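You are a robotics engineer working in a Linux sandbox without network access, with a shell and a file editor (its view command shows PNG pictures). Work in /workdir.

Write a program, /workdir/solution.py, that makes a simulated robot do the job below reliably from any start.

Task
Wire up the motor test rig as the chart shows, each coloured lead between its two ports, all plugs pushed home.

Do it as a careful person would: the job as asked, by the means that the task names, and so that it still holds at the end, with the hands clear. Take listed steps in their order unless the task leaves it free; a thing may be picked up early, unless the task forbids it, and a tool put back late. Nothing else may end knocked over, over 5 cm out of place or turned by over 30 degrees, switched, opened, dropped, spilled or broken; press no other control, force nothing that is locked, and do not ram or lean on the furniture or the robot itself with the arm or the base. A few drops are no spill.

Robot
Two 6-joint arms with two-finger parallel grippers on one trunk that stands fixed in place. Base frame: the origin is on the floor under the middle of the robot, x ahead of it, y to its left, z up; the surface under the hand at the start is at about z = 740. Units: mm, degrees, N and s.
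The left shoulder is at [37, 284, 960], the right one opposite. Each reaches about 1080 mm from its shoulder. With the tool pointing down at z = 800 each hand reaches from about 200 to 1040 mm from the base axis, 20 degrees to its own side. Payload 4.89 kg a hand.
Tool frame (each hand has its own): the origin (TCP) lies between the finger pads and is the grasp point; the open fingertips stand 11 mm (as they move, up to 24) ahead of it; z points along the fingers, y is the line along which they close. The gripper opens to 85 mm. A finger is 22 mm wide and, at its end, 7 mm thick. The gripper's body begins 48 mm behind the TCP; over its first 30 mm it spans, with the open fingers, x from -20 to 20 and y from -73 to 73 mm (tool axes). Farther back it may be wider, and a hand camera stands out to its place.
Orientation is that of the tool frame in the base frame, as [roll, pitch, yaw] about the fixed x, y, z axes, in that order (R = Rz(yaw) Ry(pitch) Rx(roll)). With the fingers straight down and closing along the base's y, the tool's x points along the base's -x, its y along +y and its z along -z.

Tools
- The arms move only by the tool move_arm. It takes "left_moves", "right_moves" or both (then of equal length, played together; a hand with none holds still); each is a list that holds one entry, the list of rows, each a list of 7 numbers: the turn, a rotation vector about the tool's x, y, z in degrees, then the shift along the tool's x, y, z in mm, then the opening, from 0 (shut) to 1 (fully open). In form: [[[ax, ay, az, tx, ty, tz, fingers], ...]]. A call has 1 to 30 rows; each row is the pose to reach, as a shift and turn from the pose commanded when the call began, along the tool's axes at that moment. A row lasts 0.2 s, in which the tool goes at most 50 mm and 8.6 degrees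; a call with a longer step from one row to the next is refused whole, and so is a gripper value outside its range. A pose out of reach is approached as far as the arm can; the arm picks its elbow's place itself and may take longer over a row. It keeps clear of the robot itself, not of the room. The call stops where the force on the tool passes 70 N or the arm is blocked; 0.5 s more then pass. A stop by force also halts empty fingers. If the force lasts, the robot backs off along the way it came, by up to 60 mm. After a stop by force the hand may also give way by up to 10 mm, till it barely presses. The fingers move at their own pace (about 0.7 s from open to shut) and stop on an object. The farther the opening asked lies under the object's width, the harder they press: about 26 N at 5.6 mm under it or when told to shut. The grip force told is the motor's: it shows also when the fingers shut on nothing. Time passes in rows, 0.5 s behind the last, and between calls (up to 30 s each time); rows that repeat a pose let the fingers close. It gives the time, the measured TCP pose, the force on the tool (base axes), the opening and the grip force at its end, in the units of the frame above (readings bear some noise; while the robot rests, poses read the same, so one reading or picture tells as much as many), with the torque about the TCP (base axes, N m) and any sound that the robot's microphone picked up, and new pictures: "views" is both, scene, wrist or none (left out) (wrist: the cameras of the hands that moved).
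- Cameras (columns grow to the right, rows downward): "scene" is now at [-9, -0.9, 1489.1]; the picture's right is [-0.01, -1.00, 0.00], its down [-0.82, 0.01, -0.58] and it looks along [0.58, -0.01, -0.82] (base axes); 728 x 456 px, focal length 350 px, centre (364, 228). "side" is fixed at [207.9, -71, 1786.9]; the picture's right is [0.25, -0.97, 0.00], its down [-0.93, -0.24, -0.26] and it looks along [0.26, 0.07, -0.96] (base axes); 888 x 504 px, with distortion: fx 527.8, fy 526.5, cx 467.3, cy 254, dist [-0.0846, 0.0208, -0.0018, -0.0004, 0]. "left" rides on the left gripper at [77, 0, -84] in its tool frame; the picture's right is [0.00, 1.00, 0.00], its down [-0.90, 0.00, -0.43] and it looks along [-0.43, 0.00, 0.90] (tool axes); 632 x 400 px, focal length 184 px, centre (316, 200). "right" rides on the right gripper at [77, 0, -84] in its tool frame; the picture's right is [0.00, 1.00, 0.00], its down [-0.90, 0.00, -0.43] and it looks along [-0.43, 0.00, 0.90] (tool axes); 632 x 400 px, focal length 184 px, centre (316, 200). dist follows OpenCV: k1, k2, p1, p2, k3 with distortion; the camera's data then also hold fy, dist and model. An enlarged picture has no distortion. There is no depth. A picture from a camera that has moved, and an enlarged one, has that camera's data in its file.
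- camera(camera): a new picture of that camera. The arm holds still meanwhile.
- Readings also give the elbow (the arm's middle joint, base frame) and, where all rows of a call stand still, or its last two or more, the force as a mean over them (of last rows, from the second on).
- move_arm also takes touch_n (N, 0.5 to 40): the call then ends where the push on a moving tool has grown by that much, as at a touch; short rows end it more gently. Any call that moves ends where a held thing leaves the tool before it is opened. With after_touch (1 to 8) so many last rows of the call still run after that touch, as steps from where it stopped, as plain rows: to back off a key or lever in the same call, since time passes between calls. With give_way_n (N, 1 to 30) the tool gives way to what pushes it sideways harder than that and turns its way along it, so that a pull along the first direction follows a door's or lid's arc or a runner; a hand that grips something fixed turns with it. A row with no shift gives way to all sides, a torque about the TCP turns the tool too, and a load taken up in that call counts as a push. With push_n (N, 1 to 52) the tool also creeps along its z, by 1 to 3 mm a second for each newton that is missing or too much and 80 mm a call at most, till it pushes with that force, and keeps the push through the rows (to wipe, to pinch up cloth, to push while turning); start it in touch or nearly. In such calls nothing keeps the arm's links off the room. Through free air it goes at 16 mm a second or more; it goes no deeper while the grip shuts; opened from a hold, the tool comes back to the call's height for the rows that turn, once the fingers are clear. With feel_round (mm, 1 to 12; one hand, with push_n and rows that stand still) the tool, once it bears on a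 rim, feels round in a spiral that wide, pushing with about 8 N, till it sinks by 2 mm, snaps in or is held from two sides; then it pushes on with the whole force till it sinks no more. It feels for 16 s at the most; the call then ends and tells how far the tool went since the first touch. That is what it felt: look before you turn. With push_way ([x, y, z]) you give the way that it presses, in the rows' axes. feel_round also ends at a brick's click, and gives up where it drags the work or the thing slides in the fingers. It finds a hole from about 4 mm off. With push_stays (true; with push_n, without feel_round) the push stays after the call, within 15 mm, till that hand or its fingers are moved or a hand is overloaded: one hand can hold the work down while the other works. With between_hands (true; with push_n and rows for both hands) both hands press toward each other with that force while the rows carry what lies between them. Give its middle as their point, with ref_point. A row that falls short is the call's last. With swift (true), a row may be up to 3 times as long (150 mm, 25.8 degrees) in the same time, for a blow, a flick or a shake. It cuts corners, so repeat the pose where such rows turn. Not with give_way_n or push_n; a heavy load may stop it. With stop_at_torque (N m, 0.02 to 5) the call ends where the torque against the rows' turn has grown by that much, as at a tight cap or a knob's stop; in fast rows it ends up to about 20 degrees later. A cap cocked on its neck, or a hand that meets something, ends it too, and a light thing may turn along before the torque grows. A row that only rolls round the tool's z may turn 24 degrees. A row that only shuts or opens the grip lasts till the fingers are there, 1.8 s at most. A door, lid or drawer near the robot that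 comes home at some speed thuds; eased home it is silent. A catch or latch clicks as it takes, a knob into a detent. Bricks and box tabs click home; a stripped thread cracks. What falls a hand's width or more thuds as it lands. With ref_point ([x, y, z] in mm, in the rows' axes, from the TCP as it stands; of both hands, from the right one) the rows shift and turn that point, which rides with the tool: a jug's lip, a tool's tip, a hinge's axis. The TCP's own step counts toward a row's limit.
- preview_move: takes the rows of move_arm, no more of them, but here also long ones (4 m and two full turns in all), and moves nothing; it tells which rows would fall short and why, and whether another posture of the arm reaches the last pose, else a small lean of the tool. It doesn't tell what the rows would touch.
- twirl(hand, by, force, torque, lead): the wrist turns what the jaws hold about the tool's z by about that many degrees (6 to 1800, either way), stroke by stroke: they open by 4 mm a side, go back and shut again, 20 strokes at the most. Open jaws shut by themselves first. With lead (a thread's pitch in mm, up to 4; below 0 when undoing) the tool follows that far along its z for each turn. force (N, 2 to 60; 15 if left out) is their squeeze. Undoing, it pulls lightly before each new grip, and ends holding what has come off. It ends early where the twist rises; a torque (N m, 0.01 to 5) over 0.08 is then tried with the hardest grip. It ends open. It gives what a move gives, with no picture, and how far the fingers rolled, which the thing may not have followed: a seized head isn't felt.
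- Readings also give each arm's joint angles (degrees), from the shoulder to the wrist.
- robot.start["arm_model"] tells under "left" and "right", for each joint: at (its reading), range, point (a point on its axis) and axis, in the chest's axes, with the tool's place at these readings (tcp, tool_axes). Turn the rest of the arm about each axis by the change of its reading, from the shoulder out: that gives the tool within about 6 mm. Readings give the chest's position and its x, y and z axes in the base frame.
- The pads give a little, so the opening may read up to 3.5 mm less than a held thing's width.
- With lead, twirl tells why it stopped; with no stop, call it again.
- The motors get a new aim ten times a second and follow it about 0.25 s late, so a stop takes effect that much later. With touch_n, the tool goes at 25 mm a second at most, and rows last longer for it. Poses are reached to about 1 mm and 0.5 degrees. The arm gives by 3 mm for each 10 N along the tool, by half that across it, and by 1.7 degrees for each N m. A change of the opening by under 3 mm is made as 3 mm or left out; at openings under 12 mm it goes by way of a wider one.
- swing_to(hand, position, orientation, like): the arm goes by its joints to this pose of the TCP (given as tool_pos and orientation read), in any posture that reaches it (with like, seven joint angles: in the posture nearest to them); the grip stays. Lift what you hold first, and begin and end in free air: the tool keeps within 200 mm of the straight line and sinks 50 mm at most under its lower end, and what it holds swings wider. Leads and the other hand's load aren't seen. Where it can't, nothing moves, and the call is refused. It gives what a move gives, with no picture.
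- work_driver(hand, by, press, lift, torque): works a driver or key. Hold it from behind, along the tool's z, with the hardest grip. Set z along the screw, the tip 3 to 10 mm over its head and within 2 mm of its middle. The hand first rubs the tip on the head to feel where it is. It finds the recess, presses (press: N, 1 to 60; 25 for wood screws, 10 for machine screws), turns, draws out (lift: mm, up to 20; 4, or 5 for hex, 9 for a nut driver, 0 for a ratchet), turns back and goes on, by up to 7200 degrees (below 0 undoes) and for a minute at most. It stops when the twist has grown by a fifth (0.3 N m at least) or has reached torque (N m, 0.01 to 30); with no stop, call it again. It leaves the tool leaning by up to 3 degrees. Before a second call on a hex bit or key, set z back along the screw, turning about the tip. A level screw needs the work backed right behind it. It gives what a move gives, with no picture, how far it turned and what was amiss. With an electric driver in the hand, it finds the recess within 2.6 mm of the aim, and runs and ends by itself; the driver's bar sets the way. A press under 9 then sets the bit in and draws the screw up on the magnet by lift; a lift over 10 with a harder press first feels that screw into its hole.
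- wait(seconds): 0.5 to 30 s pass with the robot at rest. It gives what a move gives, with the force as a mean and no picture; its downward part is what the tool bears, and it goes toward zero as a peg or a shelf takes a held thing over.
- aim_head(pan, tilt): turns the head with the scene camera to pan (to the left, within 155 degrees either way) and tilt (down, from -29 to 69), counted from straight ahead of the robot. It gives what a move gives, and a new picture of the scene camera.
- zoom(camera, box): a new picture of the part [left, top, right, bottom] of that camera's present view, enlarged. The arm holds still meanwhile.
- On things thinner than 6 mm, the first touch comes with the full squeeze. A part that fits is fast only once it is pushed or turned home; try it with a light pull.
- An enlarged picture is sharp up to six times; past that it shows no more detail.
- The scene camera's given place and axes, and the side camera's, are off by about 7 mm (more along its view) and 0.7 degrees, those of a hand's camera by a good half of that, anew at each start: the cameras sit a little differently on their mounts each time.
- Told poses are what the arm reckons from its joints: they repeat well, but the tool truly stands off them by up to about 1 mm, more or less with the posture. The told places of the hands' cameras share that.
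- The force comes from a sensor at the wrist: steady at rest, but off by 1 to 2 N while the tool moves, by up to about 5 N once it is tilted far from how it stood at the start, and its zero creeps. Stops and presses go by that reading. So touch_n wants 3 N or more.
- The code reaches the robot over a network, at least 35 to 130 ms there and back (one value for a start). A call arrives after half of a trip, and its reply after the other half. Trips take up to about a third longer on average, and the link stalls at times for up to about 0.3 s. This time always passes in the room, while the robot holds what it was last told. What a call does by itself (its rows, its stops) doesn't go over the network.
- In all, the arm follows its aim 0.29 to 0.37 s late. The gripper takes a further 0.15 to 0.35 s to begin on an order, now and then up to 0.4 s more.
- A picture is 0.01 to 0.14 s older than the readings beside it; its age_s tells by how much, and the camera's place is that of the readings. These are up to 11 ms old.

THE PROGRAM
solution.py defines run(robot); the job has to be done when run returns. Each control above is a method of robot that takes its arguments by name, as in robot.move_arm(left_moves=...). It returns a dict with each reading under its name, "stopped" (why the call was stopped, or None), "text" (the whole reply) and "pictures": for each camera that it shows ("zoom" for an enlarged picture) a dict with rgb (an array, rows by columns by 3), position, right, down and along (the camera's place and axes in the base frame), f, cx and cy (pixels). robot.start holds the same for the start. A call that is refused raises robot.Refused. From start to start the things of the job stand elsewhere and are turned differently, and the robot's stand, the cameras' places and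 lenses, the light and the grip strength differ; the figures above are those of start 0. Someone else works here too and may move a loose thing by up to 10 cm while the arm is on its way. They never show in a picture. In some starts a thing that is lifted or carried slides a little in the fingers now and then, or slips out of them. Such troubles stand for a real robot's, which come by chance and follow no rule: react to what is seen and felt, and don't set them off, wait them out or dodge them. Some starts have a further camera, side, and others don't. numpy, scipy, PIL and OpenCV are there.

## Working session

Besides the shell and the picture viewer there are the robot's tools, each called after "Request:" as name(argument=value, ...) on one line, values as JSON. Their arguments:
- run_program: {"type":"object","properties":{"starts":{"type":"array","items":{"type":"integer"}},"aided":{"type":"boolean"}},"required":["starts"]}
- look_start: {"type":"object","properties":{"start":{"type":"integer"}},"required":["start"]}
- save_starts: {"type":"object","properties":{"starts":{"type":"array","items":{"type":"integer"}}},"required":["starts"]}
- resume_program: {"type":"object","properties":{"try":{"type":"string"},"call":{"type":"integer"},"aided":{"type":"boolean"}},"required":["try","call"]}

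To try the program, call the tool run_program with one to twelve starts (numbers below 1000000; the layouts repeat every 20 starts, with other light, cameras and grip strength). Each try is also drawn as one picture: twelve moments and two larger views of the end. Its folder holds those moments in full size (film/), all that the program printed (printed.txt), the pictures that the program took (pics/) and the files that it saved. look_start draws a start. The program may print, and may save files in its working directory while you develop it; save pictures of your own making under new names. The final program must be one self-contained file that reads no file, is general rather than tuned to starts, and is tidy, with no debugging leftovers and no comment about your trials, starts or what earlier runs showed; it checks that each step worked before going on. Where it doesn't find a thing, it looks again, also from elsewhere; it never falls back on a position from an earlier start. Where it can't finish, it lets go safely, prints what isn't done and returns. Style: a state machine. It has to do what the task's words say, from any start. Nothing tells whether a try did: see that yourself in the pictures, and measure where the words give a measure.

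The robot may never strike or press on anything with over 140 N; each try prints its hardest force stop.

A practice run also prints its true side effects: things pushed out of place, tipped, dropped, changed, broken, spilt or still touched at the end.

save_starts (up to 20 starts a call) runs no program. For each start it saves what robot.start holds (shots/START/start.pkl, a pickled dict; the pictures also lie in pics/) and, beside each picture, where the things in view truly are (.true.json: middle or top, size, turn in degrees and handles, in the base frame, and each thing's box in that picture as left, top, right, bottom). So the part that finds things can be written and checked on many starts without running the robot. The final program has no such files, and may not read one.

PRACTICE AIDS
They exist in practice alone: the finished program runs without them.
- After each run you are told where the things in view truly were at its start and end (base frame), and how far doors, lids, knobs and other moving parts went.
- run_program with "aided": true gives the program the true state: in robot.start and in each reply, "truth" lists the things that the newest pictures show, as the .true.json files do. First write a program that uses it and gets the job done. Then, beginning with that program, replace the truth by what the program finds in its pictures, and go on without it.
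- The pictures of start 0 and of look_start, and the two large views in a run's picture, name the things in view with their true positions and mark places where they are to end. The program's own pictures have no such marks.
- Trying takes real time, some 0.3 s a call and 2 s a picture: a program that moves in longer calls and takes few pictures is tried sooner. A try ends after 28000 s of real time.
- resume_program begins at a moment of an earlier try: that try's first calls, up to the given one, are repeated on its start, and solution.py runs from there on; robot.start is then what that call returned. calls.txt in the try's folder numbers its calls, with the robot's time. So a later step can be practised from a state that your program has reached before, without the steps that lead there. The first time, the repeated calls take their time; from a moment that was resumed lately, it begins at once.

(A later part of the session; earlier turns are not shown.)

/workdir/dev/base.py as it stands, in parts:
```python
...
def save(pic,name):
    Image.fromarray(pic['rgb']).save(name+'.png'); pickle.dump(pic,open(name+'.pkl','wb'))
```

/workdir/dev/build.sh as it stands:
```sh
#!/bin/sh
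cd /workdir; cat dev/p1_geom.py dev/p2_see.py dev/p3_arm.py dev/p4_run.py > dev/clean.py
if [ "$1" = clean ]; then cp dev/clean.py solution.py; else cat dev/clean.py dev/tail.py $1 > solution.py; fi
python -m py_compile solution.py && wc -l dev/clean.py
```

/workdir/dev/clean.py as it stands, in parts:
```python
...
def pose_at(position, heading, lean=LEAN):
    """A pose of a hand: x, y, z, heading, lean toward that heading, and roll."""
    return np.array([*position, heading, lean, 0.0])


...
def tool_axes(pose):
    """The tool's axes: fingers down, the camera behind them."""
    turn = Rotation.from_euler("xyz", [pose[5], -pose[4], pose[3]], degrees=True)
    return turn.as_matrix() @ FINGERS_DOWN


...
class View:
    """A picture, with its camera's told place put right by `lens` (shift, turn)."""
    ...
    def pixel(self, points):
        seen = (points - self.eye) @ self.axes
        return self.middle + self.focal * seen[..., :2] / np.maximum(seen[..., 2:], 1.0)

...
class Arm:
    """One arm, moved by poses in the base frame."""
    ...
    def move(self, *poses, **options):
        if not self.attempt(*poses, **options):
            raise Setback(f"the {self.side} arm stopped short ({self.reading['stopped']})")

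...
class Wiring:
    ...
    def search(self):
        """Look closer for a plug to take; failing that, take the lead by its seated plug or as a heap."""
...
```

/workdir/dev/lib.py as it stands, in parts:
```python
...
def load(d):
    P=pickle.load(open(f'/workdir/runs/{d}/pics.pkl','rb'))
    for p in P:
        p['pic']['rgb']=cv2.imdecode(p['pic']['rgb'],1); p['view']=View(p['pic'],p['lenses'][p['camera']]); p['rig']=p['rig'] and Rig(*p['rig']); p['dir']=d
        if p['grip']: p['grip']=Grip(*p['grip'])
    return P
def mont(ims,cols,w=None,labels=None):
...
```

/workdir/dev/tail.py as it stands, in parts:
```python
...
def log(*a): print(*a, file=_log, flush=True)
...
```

```bash
cd /workdir && grep -n -m3 "stopped short" runs/021_start45/log.txt; grep -n -m3 "stopped short" runs/021_start46/log.txt; n=$(grep -n -m1 "stopped short" runs/021_start45/log.txt | cut -d: -f1); sed -n "$((n-25)),$((n+22))p" runs/021_start45/log.txt | cut -c1-330; echo ------; n=$(grep -n -m1 "stopped short" runs/021_start46/log.txt | cut -d: -f1); sed -n "$((n-25)),$((n+22))p" runs/021_start46/log.txt | cut -c1-330
```

```text
143:SETBACK the right arm stopped short (None)
154:SETBACK the right arm stopped short (None)
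158:SETBACK the right arm stopped short (None)
78:SETBACK the left arm stopped short (None)
87:SETBACK the left arm stopped short (None)
91:SETBACK the left arm stopped short (None)
  #68 zoom scene
   rig [725.8 -14.6   9. ] r(185,154,-3|0.95) r(235,152,-3|0.95) g(-227,108,12|0.95) g(-276,97,12|0.94) b(90,90,-32|0.96) b(132,63,-32|0.95) y(33,136,15|0.80) y(1,131,31|0.80) w(-247,201,-161|0.87) w(-283,178,-170|0.81)
CHECK
  #69 zoom scene
   seats -3.0|0.00 -3.0|0.00 -3.0|0.00 -3.0|0.00 -3.0|0.00 -3.0|0.00 -3.0|0.00 14.5|0.00 -3.0|0.00 10.5|0.02
PLAN
   grasp? (26, array([180.,  15.]), 'rough', 2.0, 0.87)
   grasp? (26, array([180.,  15.]), 'rough', 2.01, 0.81)
   grasp? (23, array([ 0., 15.]), '', 0.15, 0.95)
   grasp? (32, array([24., 15.]), '', 0.79, 0.94)
   job green None (np.float64(400.0), np.float64(160.0)) fly [-227.3  107.7  746.5]
GRASP
   grasp? (23, array([ 0., 15.]), '', 0.15, 0.95)
  #70 t=126.0 r n=14  [-232.   116.5  826. ] F [0.9, 0.6, -0.6] w 22.1 0.2  
  #71 zoom right
   grasp? (23, array([ 0., 15.]), '', 0.54, 1.0)
  #72 t=127.2 r n=1  [-232.1  115.5  826.9] F [0.2, 1.0, -0.5] w 22.1 0.0  
  #73 t=128.5 r n=3  [-231.   116.   788.9] F [1.1, 1.2, -0.1] w 22.1 0.1  
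  #74 t=130.4 r n=6 {'touch_n': 6} [-230.9  116.   768.8] F [0.1, 0.5, 2.2] w 22.1 0.0  
  #75 t=132.3 r n=4  [-231.   116.1  768.1] F [0.5, 0.4, 0.2] w 13.6 43.4  
   grip [-2.4  0.  22.9] 15.0
CARRY
  #76 t=136.2 r n=16  [-230.5  114.1 1137.2] F [0.6, -0.1, -0.9] w 13.6 43.7  
  #77 t=142.9 r n=30  [ 280.2  166.  1139.5] F [0.5, 0.7, -0.4] w 13.6 44.0  
  #78 t=145.4 r n=16  [343.6 167.7 991.5] F [0.9, 1.2, -0.3] w 13.6 44.0  
SETBACK the right arm stopped short (None)
RECOVER
  #79 t=146.3 r n=1  [343.4 167.7 991.6] F [0.9, 1.2, -0.3] w 13.6 43.9  
LAY
  #80 zoom right
  #81 t=150.1 r n=14  [343.  168.7 785.5] F [1.7, 0.8, -0.6] w 13.6 43.5  
  #82 t=151.8 r n=5 {'touch_n': 5} [343.1 168.5 769.1] F [1.1, 0.6, -0.3] w 13.6 43.7  
  #83 t=153.7 r n=4  [343.1 168.5 769.1] F [1.0, 1.0, 0.1] w 22.4 0.1  
  #84 t=155.4 r n=5  [343.1 168.8 828.4] F [1.0, 0.6, -0.5] w 22.4 0.0  
LOOK
  #85 t=156.9 r n=21  [343.2 169.7 961.4] F [1.0, 0.3, -0.2] w 22.4 0.2  
SETBACK the right arm stopped short (None)
RECOVER
  #86 t=158.4 r n=4  [343.4 169.6 961.4] F [1.1, 0.0, -0.3] w 22.4 0.0  
  #87 t=159.3 r n=5  [343.3 169.7 962.3] F [0.3, 0.2, -0.2] w 22.4 0.0  
SETBACK the right arm stopped short (None)
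RECOVER
  #88 t=160.8 r n=4  [343.3 169.7 962.2] F [0.4, 0.5, -0.3] w 22.4 0.0  
  #89 t=161.8 r n=5  [343.3 169.7 962.2] F [0.3, 0.5, -0.3] w 22.4 0.1  
SETBACK the right arm stopped short (None)
RECOVER
  #90 t=163.3 r n=4  [343.3 169.7 962.3] F [0.3, 0.4, -0.4] w 22.4 0.2  
  #91 t=164.2 r n=5  [343.3 169.7 962.3] F [0.5, 0.3, -0.3] w 22.4 0.1  
------
LOOK
  #35 t=59.9 l n=14  [ 413.8  156.  1180.3] F [-0.2, -0.2, 0.3] w 22.1 0.0  
  #36 zoom scene
   rig [579.9 -45.9   6.2] r(191,117,34|0.97) r(155,93,34|0.94) g(-267,99,28|0.93) g(-223,123,31|0.78) b(49,136,-17|0.95) b(113,126,-3|0.91) y(-148,140,91|0.82) y(-133,171,74|0.81) w(17,86,-8|0.97) w(-32,93,-7|0.96)
CHECK
  #37 zoom scene
   seats -3.0|0.00 -3.0|0.00 -3.0|0.00 -3.0|0.00 -3.0|0.00 -3.0|0.00 -3.0|0.00 5.5|0.00 -3.0|0.00 6.5|0.01
PLAN
   grasp? (26, array([ 0., 15.]), '', 0.0, 0.97)
   grasp? (26, array([ 0., 15.]), '', 0.0, 0.96)
   grasp? (26, array([ 0., 15.]), '', 0.0, 0.82)
   grasp? (26, array([ 0., 15.]), '', 0.0, 0.81)
   job yellow None (np.float64(300.0), np.float64(100.0)) fly [-147.8  140.3  746.5]
GRASP
   grasp? (26, array([ 0., 15.]), '', 0.0, 0.82)
  #38 t=66.3 l n=20  [-155.5  140.5  827.9] F [-0.6, 0.0, 0.1] w 26.0 0.1  
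  #39 zoom left
   grasp? (26, array([ 0., 15.]), '', 0.0, 0.94)
  #40 t=67.5 l n=1  [-152.2  142.2  827. ] F [0.2, -0.1, 0.0] w 26.0 0.1  
  #41 t=68.8 l n=3  [-151.8  141.4  789.2] F [-0.5, 0.0, -0.1] w 26.0 0.0  
  #42 t=70.7 l n=6 {'touch_n': 6} [-152.7  142.3  766.6] F [-0.1, -0.1, 0.3] w 26.0 0.0  
  #43 t=72.6 l n=4  [-152.7  142.3  766.5] F [-0.1, -0.3, 0.4] w 13.7 42.8  
   grip [-2.9 -0.  21.5] 15.0
CARRY
  #44 t=75.1 l n=18  [-151.7  152.2  938.5] F [-0.2, 0.0, -0.3] w 13.7 42.7  
SETBACK the left arm stopped short (None)
RECOVER
  #45 t=76.0 l n=1  [-151.7  152.2  938.5] F [-0.4, 0.0, -0.1] w 13.7 43.1  
LAY
  #46 zoom left
  #47 t=77.3 l n=12  [-167.4  151.8  937.9] F [-0.2, 0.2, 0.1] w 13.7 43.0  
  #48 t=79.0 l n=5 {'touch_n': 5} [-167.4  152.1  921.2] F [-0.4, -0.1, 0.2] w 13.7 42.7  
  #49 t=80.7 l n=4  [-167.4  152.1  921.3] F [-0.3, -0.2, 0.3] w 22.5 0.0  
  #50 t=81.8 l n=5  [-167.7  152.   940.9] F [-0.6, 0.0, -0.1] w 22.5 0.1  
SETBACK the left arm stopped short (None)
RECOVER
  #51 t=83.3 l n=4  [-167.8  151.9  940.8] F [-0.4, 0.0, 0.0] w 22.5 0.1  
  #52 t=84.2 l n=5  [-167.8  152.   940.8] F [-0.5, 0.0, 0.1] w 22.5 0.0  
SETBACK the left arm stopped short (None)
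RECOVER
  #53 t=85.7 l n=4  [-167.8  151.9  940.8] F [-0.4, 0.1, -0.3] w 22.5 0.2  
  #54 t=86.5 l n=5  [-167.8  152.   940.8] F [-0.5, 0.1, -0.1] w 22.5 0.0  
SETBACK the left arm stopped short (None)
RECOVER
  #55 t=88.0 l n=4  [-167.8  152.   940.8] F [-0.5, -0.2, 0.0] w 22.5 0.1  
  #56 t=88.9 l n=5  [-167.8  151.9  940.8] F [-0.4, 0.0, -0.1] w 22.5 0.0  
SETBACK the left arm stopped short (None)
RECOVER
```

```bash
cd /workdir && python - <<'E'
import pickle,numpy as np
S=pickle.load(open('shots/0/start.pkl','rb'))
import pprint
pprint.pprint(S['arm_model'],width=200)
E
```

```text
{'left': {'at': [9.47, 0.12, 0.0, 97.55, 97.68, 90.01, 9.43],
          'axis': [[0.0, 0.0, -1.0], [0.1645, 0.9864, 0.0], [0.0, 0.0, 0.0], [0.1645, 0.9864, 0.0], [-0.1645, -0.9864, 0.0], [0.9864, -0.1645, 0.0002], [-0.0002, -0.0001, 1.0]],
          'point': [[60.0, 420.0, 0.0], [37.3, 283.9, 0.0], [37.3, 283.9, 0.0], [59.8, 412.9, 425.0], [443.0, 349.0, 372.7], [422.1, 223.8, 372.7], [520.7, 207.3, 272.7]],
          'range': [[-170.0, 170.0], [-95.0, 112.0], [0.0, 0.0], [2.0, 164.0], [-66.0, 273.0], [-170.0, 170.0], [-175.0, 175.0]],
          'slides': [False, False, False, False, False, False, False],
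          'tcp': [520.8, 207.3, 130.7],
          'tool_axes': [[-1.0, 0.0007, -0.0002], [0.0007, 1.0, 0.0001], [0.0002, 0.0001, -1.0]]},
 'right': {'at': [6.82, -2.55, 0.0, 99.92, 97.39, 90.0, 6.84],
           'axis': [[0.0, 0.0, 1.0], [-0.1188, 0.9929, 0.0], [0.0, 0.0, 0.0], [-0.1188, 0.9929, 0.0], [0.1188, -0.9929, 0.0], [-0.9929, -0.1188, -0.0004], [0.0004, 0.0, -1.0]],
           'point': [[60.0, -420.0, 0.0], [43.6, -283.0, 0.0], [43.6, -283.0, 0.0], [40.4, -415.3, 424.6], [426.4, -369.1, 374.3], [411.3, -243.0, 374.3], [510.6, -231.1, 274.3]],
           'range': [[-170.0, 170.0], [-95.0, 112.0], [0.0, 0.0], [2.0, 164.0], [-66.0, 273.0], [-170.0, 170.0], [-175.0, 175.0]],
           'slides': [False, False, False, False, False, False, False],
           'tcp': [510.7, -231.1, 132.3],
           'tool_axes': [[-1.0, 0.0002, -0.0004], [0.0002, 1.0, 0.0], [0.0004, 0.0, -1.0]]}}
```

View /workdir/runs/021_start45/film.png

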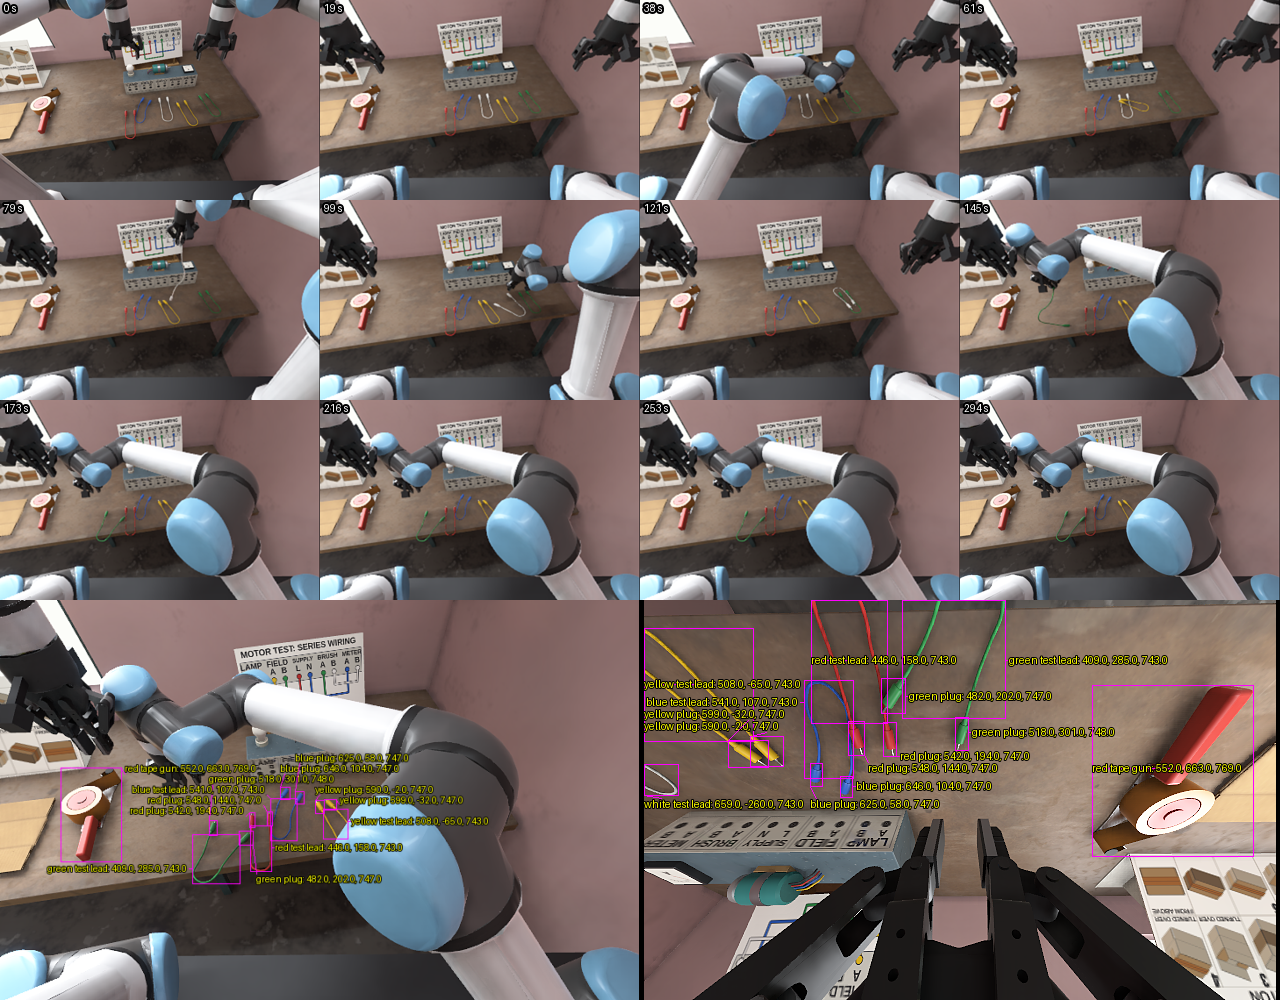

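```bash
cd /workdir && ls shots | tr '\n' ' '; ls shots/0 shots/0/pics; cat dev/lib.py; python - <<'E'
import json,glob
t=json.load(open(glob.glob('/workdir/shots/0/pics/*scene*.true.json')[0]))
print(json.dumps(t)[:3000])
E
```

```text
0 1 10 11 12 13 14 15 16 17 18 19 2 200 201 202 203 204 205 206 207 208 209 210 211 212 213 214 215 216 217 218 219 3 4 5 6 7 8 9 shots/0:
pics
start.pkl

shots/0/pics:
000_left.json
000_left.png
000_left.true.json
000_right.json
000_right.png
000_right.true.json
000_scene.json
000_scene.png
000_scene.true.json
000_side.json
000_side.png
000_side.true.json
import sys,glob,pickle,time,os
exec(open('/workdir/dev/clean.py').read())
from PIL import Image
np.set_printoptions(precision=2,suppress=True,linewidth=200)
def load(d):
    P=pickle.load(open(f'/workdir/runs/{d}/pics.pkl','rb'))
    for p in P:
        p['pic']['rgb']=cv2.imdecode(p['pic']['rgb'],1); p['view']=View(p['pic'],p['lenses'][p['camera']]); p['rig']=p['rig'] and Rig(*p['rig']); p['dir']=d
        if p['grip']: p['grip']=Grip(*p['grip'])
    return P
def mont(ims,cols,w=None,labels=None):
    w=w or 1600//cols; h=int(w*400/632); out=[]
    for i,im in enumerate(ims):
        if im.ndim==2: im=np.dstack([np.clip(im*255,0,255).astype(np.uint8)]*3)
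        sc=min(w/im.shape[1],h/im.shape[0]); im=cv2.resize(im,None,fx=sc,fy=sc,interpolation=cv2.INTER_AREA)
        c=np.zeros((h,w,3),np.uint8); c[:im.shape[0],:im.shape[1]]=im[:h,:w]
        if labels: cv2.putText(c,str(labels[i]),(3,13),0,0.45,(0,255,255),1)
        out.append(c)
    while len(out)%cols: out.append(np.zeros_like(out[0]))
    Image.fromarray(np.vstack([np.hstack(out[i:i+cols]) for i in range(0,len(out),cols)])).save('/workdir/out/m.png')
{"time_s": 0.0, "things": [{"name": "yellow test lead", "centre": [358.0, -163.0, 743.0], "corners": [[298.0, -162.0, 742.0], [307.0, -198.0, 742.0], [436.0, -167.0, 747.0], [422.0, -119.0, 747.0]], "top_z": 747.0, "box": [413, 248, 453, 303]}, {"name": "yellow plug", "centre": [447.0, -112.0, 747.0], "size": [13.0, 13.0, 51.0], "yaw": -74.0, "tilt": 90, "foot_top_z": [740.0, 753.0], "box": [406, 236, 415, 253]}, {"name": "yellow plug", "centre": [461.0, -160.0, 747.0], "size": [13.0, 13.0, 51.0], "yaw": -74.0, "tilt": 90, "foot_top_z": [740.0, 753.0], "box": [425, 231, 434, 248]}, {"name": "red test lead", "centre": [338.0, 154.0, 743.0], "corners": [[278.0, 154.0, 742.0], [287.0, 118.0, 742.0], [416.0, 152.0, 747.0], [401.0, 200.0, 747.0]], "top_z": 747.0, "box": [283, 255, 316, 311]}, {"name": "red plug", "centre": [425.0, 207.0, 747.0], "size": [13.0, 13.0, 51.0], "yaw": -73.0, "tilt": 90, "foot_top_z": [740.0, 753.0], "box": [278, 243, 286, 261]}, {"name": "red plug", "centre": [440.0, 159.0, 747.0], "size": [13.0, 13.0, 51.0], "yaw": -73.0, "tilt": 90, "foot_top_z": [740.0, 753.0], "box": [298, 238, 306, 255]}, {"name": "green test lead", "centre": [504.0, -318.0, 743.0], "corners": [[450.0, -309.0, 742.0], [458.0, -352.0, 742.0], [582.0, -322.0, 747.0], [568.0, -274.0, 747.0]], "top_z": 747.0, "box": [467, 202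, 506, 247]}, {"name": "green plug", "centre": [593.0, -267.0, 747.0], "size": [13.0, 13.0, 51.0], "yaw": -74.0, "tilt": 90, "foot_top_z": [740.0, 753.0], "box": [459, 192, 468, 207]}, {"name": "green plug", "centre": [606.0, -315.0, 747.0], "size": [13.0, 13.0, 51.0], "yaw": -74.0, "tilt": 90, "foot_top_z": [740.0, 753.0], "box": [475, 188, 485, 204]}, {"name": "blue test lead", "centre": [409.0, 90.0, 743.0], "corners": [[356.0, 107.0, 742.0], [353.0, 71.0, 742.0], [484.0, 68.0, 747.0], [482.0, 118.0, 747.0]], "top_z": 747.0, "box": [316, 232, 342, 282]}, {"name": "blue plug", "centre": [507.0, 119.0, 747.0], "size": [13.0, 13.0, 51.0], "yaw": -88.0, "tilt": 90, "foot_top_z": [740.0, 753.0], "box": [317, 216, 323, 233]}, {"name": "blue plug", "centre": [509.0, 69.0, 747.0], "size": [13.0, 13.0, 51.0], "yaw": -88.0, "tilt": 90, "foot_top_z": [740.0, 753.0], "box": [337, 216, 342, 232]}, {"name": "white test lead", "centre": [378.0, -66.0, 743.0], "corners": [[324.0, -56.0, 742.0], [330.0, -99.0, 742.0], [455.0, -73.0, 747.0], [444.0, -25.0, 747.0]], "top_z": 747.0, "box": [375, 241, 410, 293]}, {"name": "white plug", "centre": [468.0, -19.0, 747.0], "size": [13.0, 13.0, 51.0], "yaw": -77.0, "tilt": 90, "foot_top_z": [740.0, 753.0], "box": [369, 229, 377, 246]}, {"name": "white plug", "centre": [480.0, -67.0, 747.0], "size": [13.0, 13.0, 51.0], "yaw": -77.0, "tilt": 90, "foot_top_z": [740.0, 753.0], "box": [388, 225, 396, 242]}, {"name": "motor test rig", "centre": [619.0, 2.0, 830.0], "size": [460.0, 110.0, 179.0], "yaw": -92.0, "tilt": 0, "foot_top_z": [740.0, 919.0], "box": [272, 136, 458, 211]}]}
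```

```bash
cd /workdir && python - <<'E'
exec(open('dev/lib.py').read())
ims=[];lab=[]
for k in range(20):
    S=pickle.load(open(f'shots/{k}/start.pkl','rb')); p=S['pictures']['scene']
    v=View({a:(np.array(b) if a!='f' else b) for a,b in p.items() if a in('rgb','position','right','down','along','f','cx','cy')},np.zeros(6))
    im=v.rgb.copy()
    for y,c in ((-700,(255,0,0)),(-900,(0,255,0)),(-1100,(0,0,255))):
        pts=v.pixel(np.array([[x,y,0.] for x in (200,1000)])).astype(int); cv2.line(im,tuple(pts[0]),tuple(pts[1]),c,1)
    ims.append(im[120:,364:]); lab.append(k)
mont(ims,5,labels=lab)
E
```

```text
(no output)
```

View /workdir/out/m.png

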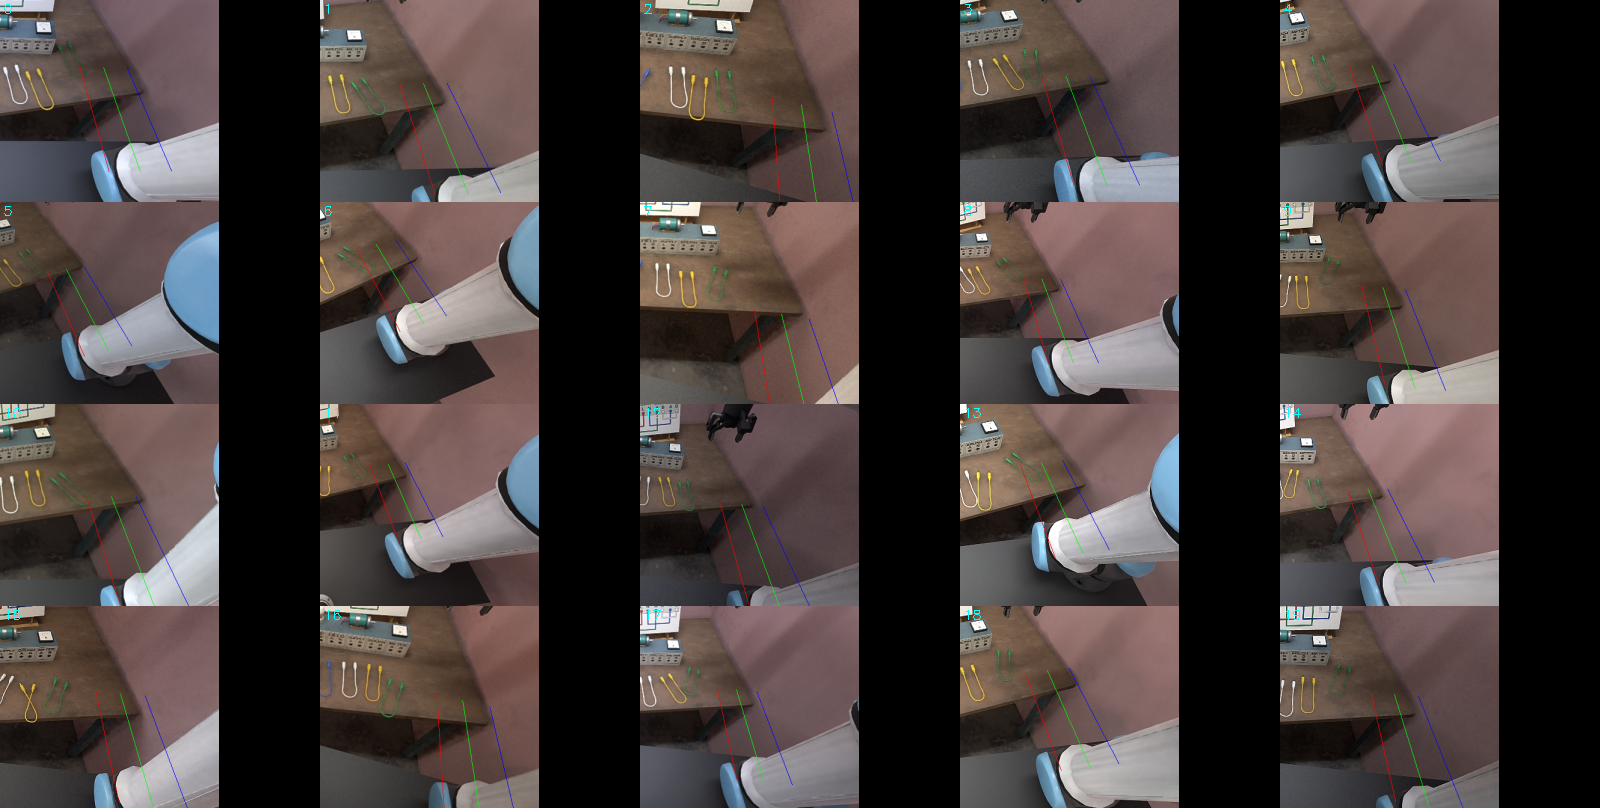

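```bash
cd /workdir && cat > dev/x_park.py <<'E'
def run(robot):
    L, R = Arm(robot, "left"), Arm(robot, "right")
    L.park(); R.park()
    for i, (pan, tilt) in enumerate(((-70, -15), (-70, 30), (0, -29), (70, -15), (-150, 0))):
        Image.fromarray(robot.aim_head(pan=pan, tilt=tilt)["pictures"]["scene"]["rgb"]).save(f"room{i}.png")
    robot.aim_head(pan=0, tilt=50)
    first = True
    for park in ((380, -350, 1180, 0, 0), (380, -350, 1300, 0, 0), (380, -350, 1380, 0, 0), (300, -350, 1300, 0, 0), (300, -350, 1380, 0, 0)):
        R.move(pose_at(park[:3], *park[3:]))
        log(park, R.reading["right_elbow"], R.reading["right_joint angles"])
        for z in (970, 1137):
            for x in (430, 560):
                start = pose_at((x, 100, z), 0)
                L.move(start)
                axes = tool_axes(L.pose)
                rows = [[0, 0, 0, *(axes.T @ [0, -20 * k, 0]), 1] for k in range(1, 28)]
                r = robot.preview_move(left_moves=[np.array(rows).tolist()])
                if first: log(r.keys()); first = False
                log("  ", z, x, r["text"][:330].replace("\n", " | "))
E
sh dev/build.sh dev/x_park.py
```

```text
1227 dev/clean.py
```

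Request:
run_program(starts=[46], aided=true)

```text
start 46: the program ran to its end; ended at 60 s after 53 calls; force stops 0; side effects: none; picture: runs/022_start46/film.png
truly, at the start (base frame, mm): yellow test lead middle [385.0, -170.0, 743.0]; yellow plug middle [483.0, -138.0, 747.0], turned -86.0 degrees; yellow plug middle [486.0, -188.0, 747.0], turned -86.0 degrees; red test lead middle [382.0, 52.0, 745.0]; red plug middle [444.0, 133.0, 747.0], turned -50.0 degrees; red plug middle [472.0, 100.0, 747.0], turned -49.0 degrees; green test lead middle [417.0, -358.0, 743.0]; green plug middle [483.0, -279.0, 747.0], turned -54.0 degrees; green plug middle [512.0, -320.0, 747.0], turned -54.0 degrees; blue test lead middle [344.0, 27.0, 744.0]; blue plug middle [444.0, 52.0, 747.0], turned -88.0 degrees; blue plug middle [441.0, -13.0, 747.0], turned -101.0 degrees; white test lead middle [394.0, -61.0, 743.0]; white plug middle [494.0, -39.0, 747.0], turned -92.0 degrees; white plug middle [492.0, -89.0, 747.0], turned -92.0 degrees; motor test rig middle [634.0, -40.0, 830.0], turned -84.0 degrees
truly, at the end (base frame, mm): yellow test lead middle [385.0, -170.0, 743.0]; yellow plug middle [483.0, -138.0, 747.0], turned -86.0 degrees; yellow plug middle [486.0, -188.0, 747.0], turned -86.0 degrees; red test lead middle [382.0, 52.0, 745.0]; red plug middle [444.0, 133.0, 747.0], turned -50.0 degrees; red plug middle [472.0, 100.0, 747.0], turned -49.0 degrees; green test lead middle [417.0, -358.0, 743.0]; green plug middle [483.0, -279.0, 747.0], turned -54.0 degrees; green plug middle [512.0, -320.0, 747.0], turned -54.0 degrees; blue test lead middle [344.0, 27.0, 744.0]; blue plug middle [444.0, 52.0, 747.0], turned -88.0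 degrees; blue plug middle [441.0, -13.0, 747.0], turned -101.0 degrees; white test lead middle [394.0, -61.0, 743.0]; white plug middle [494.0, -39.0, 747.0], turned -92.0 degrees; white plug middle [492.0, -89.0, 747.0], turned -92.0 degrees; motor test rig middle [634.0, -40.0, 830.0], turned -84.0 degrees
```

```bash
cd /workdir && cut -c1-330 runs/022_start46/log.txt; cat runs/022_start46/printed.txt; python - <<'E'
exec(open('dev/lib.py').read())
mont([np.array(Image.open(f'runs/022_start46/room{i}.png')) for i in range(5)],3)
E
```

```text
(380, -350, 1180, 0, 0) [-119.1, -375.9, 1343.1] [-11.7, -25.7, 0.0, 104.0, 78.4, 90.0, -11.7]
dict_keys(['stopped', 'text', 'left hand would fall short', 'truth', 'pictures'])
   970 430 left hand would fall short: row 17, 18, 19, 20, 21, 22, 23, 24, 25, 26, 27 (row 17: the arm would meet the other arm; short by 6.0 mm and 0.0 degrees; no clear posture reaches the last pose from here; it does with the tool turned by [-20.0, -21.0, -6.0] degrees about the base axes)
   970 560 left hand would fall short: row 24, 25, 26, 27 (row 24: joint 3 at its end (1 is at the shoulder); short by 17.0 mm and 0.0 degrees; no clear posture reaches the last pose from here)
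   1137 430 left hand would fall short: row 19, 20, 21, 22, 23, 24, 25, 26, 27 (row 19: the arm would meet the other arm; short by 11.0 mm and 0.0 degrees; no clear posture reaches the last pose from here)
   1137 560 left hand would fall short: row 20, 21, 22, 23, 24, 25, 26, 27 (row 20: joint 3 at its end (1 is at the shoulder); short by 20.0 mm and 0.0 degrees; no clear posture reaches the last pose from here)
(380, -350, 1300, 0, 0) [-83.0, -382.9, 1358.0] [-11.8, -20.4, 0.0, 82.4, 62.2, 90.0, -11.7]
   970 430 left hand would fall short: row 27 (row 27: joint 3 at its end (1 is at the shoulder); short by 20.0 mm and 0.0 degrees; no clear posture reaches the last pose from here; it does with the tool turned by [-29.0, 0.0, -8.0] degrees about the base axes)
   970 560 left hand would fall short: row 24, 25, 26, 27 (row 24: joint 3 at its end (1 is at the shoulder); short by 18.0 mm and 0.0 degrees; no clear posture reaches the last pose from here)
   1137 430 left hand would fall short: row 17, 18, 19, 20, 21, 22, 23, 24, 25, 26, 27 (row 17: the arm would meet the other arm; short by 5.0 mm and 0.0 degrees; no clear posture reaches the last pose from here)
   1137 560 left hand would fall short: row 20, 21, 22, 23, 24, 25, 26, 27 (row 20: joint 3 at its end (1 is at the shoulder); short by 17.0 mm and 0.0 degrees; no clear posture reaches the last pose from here)
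(380, -350, 1380, 0, 0) [-40.1, -392.2, 1372.0] [-11.8, -14.1, 0.0, 64.6, 50.5, 90.1, -11.8]
   970 430 left hand would fall short: row 27 (row 27: joint 3 at its end (1 is at the shoulder); short by 21.0 mm and 0.0 degrees; no clear posture reaches the last pose from here; it does with the tool turned by [-29.0, 0.0, -8.0] degrees about the base axes)
   970 560 left hand would fall short: row 24, 25, 26, 27 (row 24: joint 3 at its end (1 is at the shoulder); short by 21.0 mm and 0.0 degrees; no clear posture reaches the last pose from here)
   1137 430 left hand would fall short: row 18, 19, 20, 21, 22, 23, 24, 25, 26, 27 (row 18: the arm would meet the other arm; short by 19.0 mm and 0.0 degrees; no clear posture reaches the last pose from here)
   1137 560 left hand would fall short: row 20, 21, 22, 23, 24, 25, 26, 27 (row 20: joint 3 at its end (1 is at the shoulder); short by 17.0 mm and 0.0 degrees; no clear posture reaches the last pose from here)
(300, -350, 1300, 0, 0) [-144.9, -354.0, 1325.9] [-16.1, -30.5, 0.0, 87.0, 56.4, 90.0, -16.0]
   970 430 left hand would fall short: row 27 (row 27: joint 3 at its end (1 is at the shoulder); short by 20.0 mm and 0.0 degrees; no clear posture reaches the last pose from here; it does with the tool turned by [-29.0, 0.0, -8.0] degrees about the base axes)
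   970 560 left hand would fall short: row 24, 25, 26, 27 (row 24: joint 3 at its end (1 is at the shoulder); short by 20.0 mm and 0.0 degrees; no clear posture reaches the last pose from here)
   1137 430 left hand would fall short: row 20, 21, 22, 23, 24, 25, 26, 27 (row 20: the arm would meet the other arm; short by 18.0 mm and 0.0 degrees; no clear posture reaches the last pose from here)
   1137 560 left hand would fall short: row 20, 21, 22, 23, 24, 25, 26, 27 (row 20: joint 3 at its end (1 is at the shoulder); short by 17.0 mm and 0.0 degrees; no clear posture reaches the last pose from here)
(300, -350, 1380, 0, 0) [-102.0, -367.1, 1348.8] [-15.9, -23.6, 0.0, 69.5, 45.9, 90.1, -15.9]
   970 430 left hand would fall short: row 27 (row 27: joint 3 at its end (1 is at the shoulder); short by 20.0 mm and 0.0 degrees; no clear posture reaches the last pose from here; it does with the tool turned by [-29.0, 0.0, -8.0] degrees about the base axes)
   970 560 left hand would fall short: row 24, 25, 26, 27 (row 24: joint 3 at its end (1 is at the shoulder); short by 20.0 mm and 0.0 degrees; no clear posture reaches the last pose from here)
   1137 430 left hand would fall short: row 21, 22, 23, 24, 25, 26, 27 (row 21: the arm would meet the other arm; short by 8.0 mm and 0.0 degrees; no clear posture reaches the last pose from here)
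   1137 560 left hand would fall short: row 20, 21, 22, 23, 24, 25, 26, 27 (row 20: joint 3 at its end (1 is at the shoulder); short by 17.0 mm and 0.0 degrees; no clear posture reaches the last pose from here)
```

View /workdir/out/m.png

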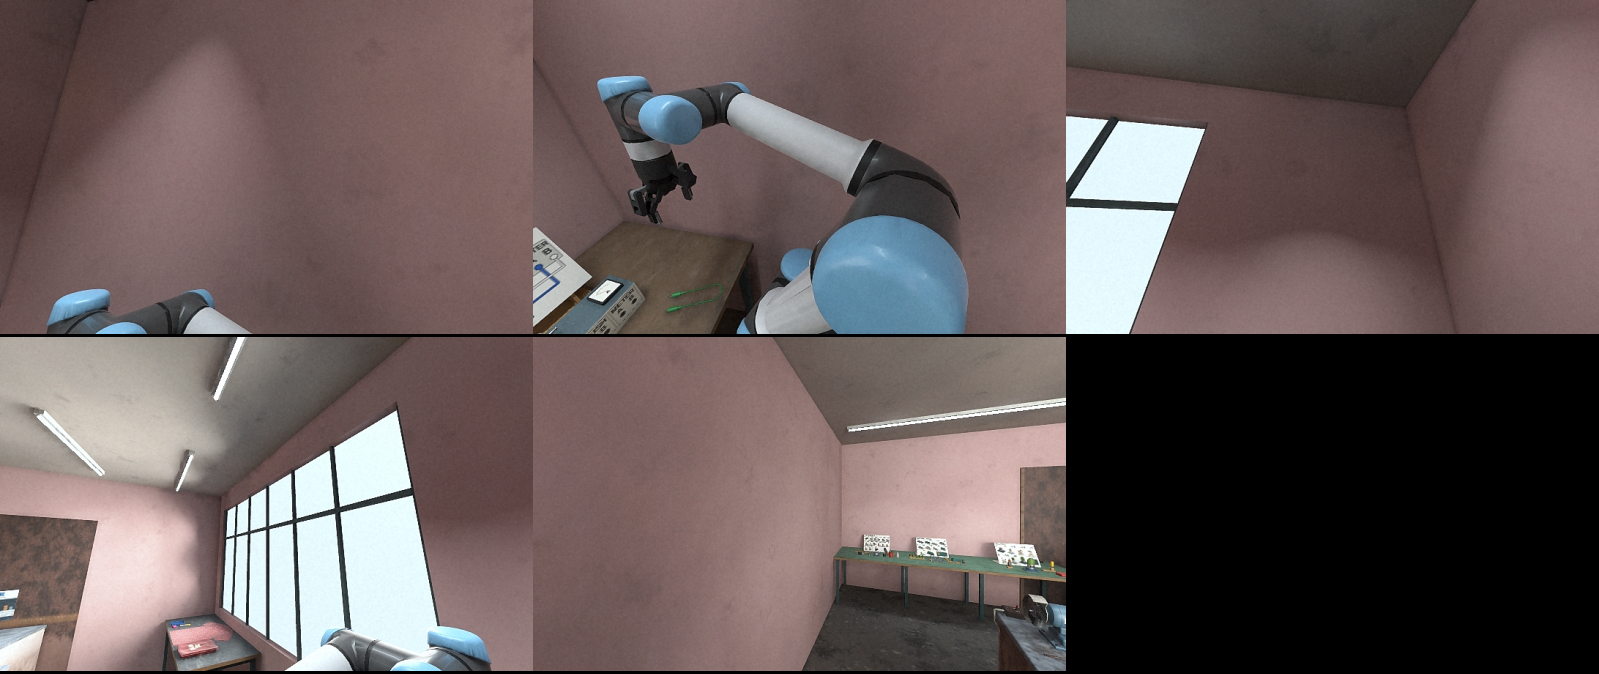

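```bash
cd /workdir && cat > dev/x_park.py <<'E'
import re
def run(robot):
    L, R = Arm(robot, "left"), Arm(robot, "right")
    L.park(); R.park()
    for W, P in ((L, R), (R, L)):
      W.park()
      for park in ((380, 350, 1400), (380, 350, 1450), (330, 350, 1450)):
        P.move(pose_at((park[0], park[1] * P.sign, park[2]), 0, 0))
        log(P.side, park, P.reading[P.side + "_elbow"], P.reading[P.side + "_joint angles"])
        for z, x, h in ((1137, 400, 0), (1137, 450, 0), (1137, 450, 70), (1137, 450, -70), (970, 360, 0)):
                start = pose_at((x, 100 * W.sign, z), h)
                W.move(start)
                axes = tool_axes(W.pose)
                rows = [[0, 0, 0, *(axes.T @ [0, -20 * k * W.sign, 0]), 1] for k in range(1, 30)]
                r = robot.preview_move(**{W.side + "_moves": [np.array(rows).tolist()]})
                m = re.search(r"\(row (\d+): ([^;]*)", r["text"])
                log("  ", z, x, h, m and (100 - 20 * int(m[1]), m[2]))
E
sh dev/build.sh dev/x_park.py
```

```text
1227 dev/clean.py
```

Request:
run_program(starts=[46], aided=true)

```text
start 46: the program ran to its end; ended at 91 s after 69 calls; force stops 0; side effects: none; picture: runs/023_start46/film.png
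truly, at the start (base frame, mm): yellow test lead middle [385.0, -170.0, 743.0]; yellow plug middle [483.0, -138.0, 747.0], turned -86.0 degrees; yellow plug middle [486.0, -188.0, 747.0], turned -86.0 degrees; red test lead middle [382.0, 52.0, 745.0]; red plug middle [444.0, 133.0, 747.0], turned -50.0 degrees; red plug middle [472.0, 100.0, 747.0], turned -49.0 degrees; green test lead middle [417.0, -358.0, 743.0]; green plug middle [483.0, -279.0, 747.0], turned -54.0 degrees; green plug middle [512.0, -320.0, 747.0], turned -54.0 degrees; blue test lead middle [344.0, 27.0, 744.0]; blue plug middle [444.0, 52.0, 747.0], turned -88.0 degrees; blue plug middle [441.0, -13.0, 747.0], turned -101.0 degrees; white test lead middle [394.0, -61.0, 743.0]; white plug middle [494.0, -39.0, 747.0], turned -92.0 degrees; white plug middle [492.0, -89.0, 747.0], turned -92.0 degrees; motor test rig middle [634.0, -40.0, 830.0], turned -84.0 degrees
truly, at the end (base frame, mm): yellow test lead middle [385.0, -170.0, 743.0]; yellow plug middle [483.0, -138.0, 747.0], turned -86.0 degrees; yellow plug middle [486.0, -188.0, 747.0], turned -86.0 degrees; red test lead middle [382.0, 52.0, 745.0]; red plug middle [444.0, 133.0, 747.0], turned -50.0 degrees; red plug middle [472.0, 100.0, 747.0], turned -49.0 degrees; green test lead middle [417.0, -358.0, 743.0]; green plug middle [483.0, -279.0, 747.0], turned -54.0 degrees; green plug middle [512.0, -320.0, 747.0], turned -54.0 degrees; blue test lead middle [344.0, 27.0, 744.0]; blue plug middle [444.0, 52.0, 747.0], turned -88.0 degrees; blue plug middle [441.0, -13.0, 747.0], turned -101.0 degrees; white test lead middle [394.0, -61.0, 743.0]; white plug middle [494.0, -39.0, 747.0], turned -92.0 degrees; white plug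 middle [492.0, -89.0, 747.0], turned -92.0 degrees; motor test rig middle [634.0, -40.0, 830.0], turned -84.0 degrees
```

```bash
cd /workdir && cut -c1-200 runs/023_start46/log.txt; cat runs/023_start46/printed.txt
```

```text
right (380, 350, 1400) [-25.0, -394.9, 1376.2] [-11.7, -12.0, 0.0, 59.2, 47.4, 90.0, -11.7]
   1137 400 0 (-300, 'the arm would meet the other arm')
   1137 450 0 (-260, 'the arm would meet the other arm')
   1137 450 70 (-220, 'the arm would meet the other arm')
   1137 450 -70 (-340, 'the arm would meet the other arm')
   970 360 0 (-460, 'joint 3 at its end (1 is at the shoulder)')
right (380, 350, 1450) [22.2, -404.9, 1382.9] [-11.7, -5.5, 0.0, 43.2, 37.6, 90.0, -11.7]
   1137 400 0 (-380, 'joint 3 at its end (1 is at the shoulder)')
   1137 450 0 (-360, 'joint 3 at its end (1 is at the shoulder)')
   1137 450 70 (-260, 'joint 3 at its end (1 is at the shoulder)')
   1137 450 -70 (-400, 'joint 3 at its end (1 is at the shoulder)')
   970 360 0 (-460, 'joint 3 at its end (1 is at the shoulder)')
right (330, 350, 1450) [-22.0, -391.9, 1376.0] [-14.2, -11.7, 0.0, 48.0, 36.0, 90.0, -14.2]
   1137 400 0 (-360, 'joint 3 at its end (1 is at the shoulder)')
   1137 450 0 (-360, 'joint 3 at its end (1 is at the shoulder)')
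   1137 450 70 (-260, 'joint 3 at its end (1 is at the shoulder)')
   1137 450 -70 (-400, 'joint 3 at its end (1 is at the shoulder)')
   970 360 0 (-460, 'joint 3 at its end (1 is at the shoulder)')
left (380, 350, 1400) [-28.0, 394.3, 1375.1] [-12.1, -12.5, 0.0, 59.7, 47.6, 89.8, -12.5]
   1137 400 0 (-280, 'the arm would meet the other arm')
   1137 450 0 (-260, 'the arm would meet the other arm')
   1137 450 70 (-360, 'the arm would meet the other arm')
   1137 450 -70 (-220, 'the arm would meet the other arm')
   970 360 0 (-460, 'joint 3 at its end (1 is at the shoulder)')
left (380, 350, 1450) [21.1, 405.0, 1383.0] [-11.6, -5.6, 0.0, 43.7, 37.9, 90.2, -11.4]
   1137 400 0 (-380, 'joint 3 at its end (1 is at the shoulder)')
   1137 450 0 (-360, 'joint 3 at its end (1 is at the shoulder)')
   1137 450 70 (-400, 'joint 3 at its end (1 is at the shoulder)')
   1137 450 -70 (-260, 'joint 3 at its end (1 is at the shoulder)')
   970 360 0 (-460, 'joint 3 at its end (1 is at the shoulder)')
left (330, 350, 1450) [-21.0, 392.1, 1375.9] [-14.2, -11.6, 0.0, 47.8, 35.9, 90.1, -13.9]
   1137 400 0 (-380, 'joint 3 at its end (1 is at the shoulder)')
   1137 450 0 (-360, 'joint 3 at its end (1 is at the shoulder)')
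   1137 450 70 (-400, 'joint 3 at its end (1 is at the shoulder)')
   1137 450 -70 (-260, 'joint 3 at its end (1 is at the shoulder)')
   970 360 0 (-460, 'joint 3 at its end (1 is at the shoulder)')
```

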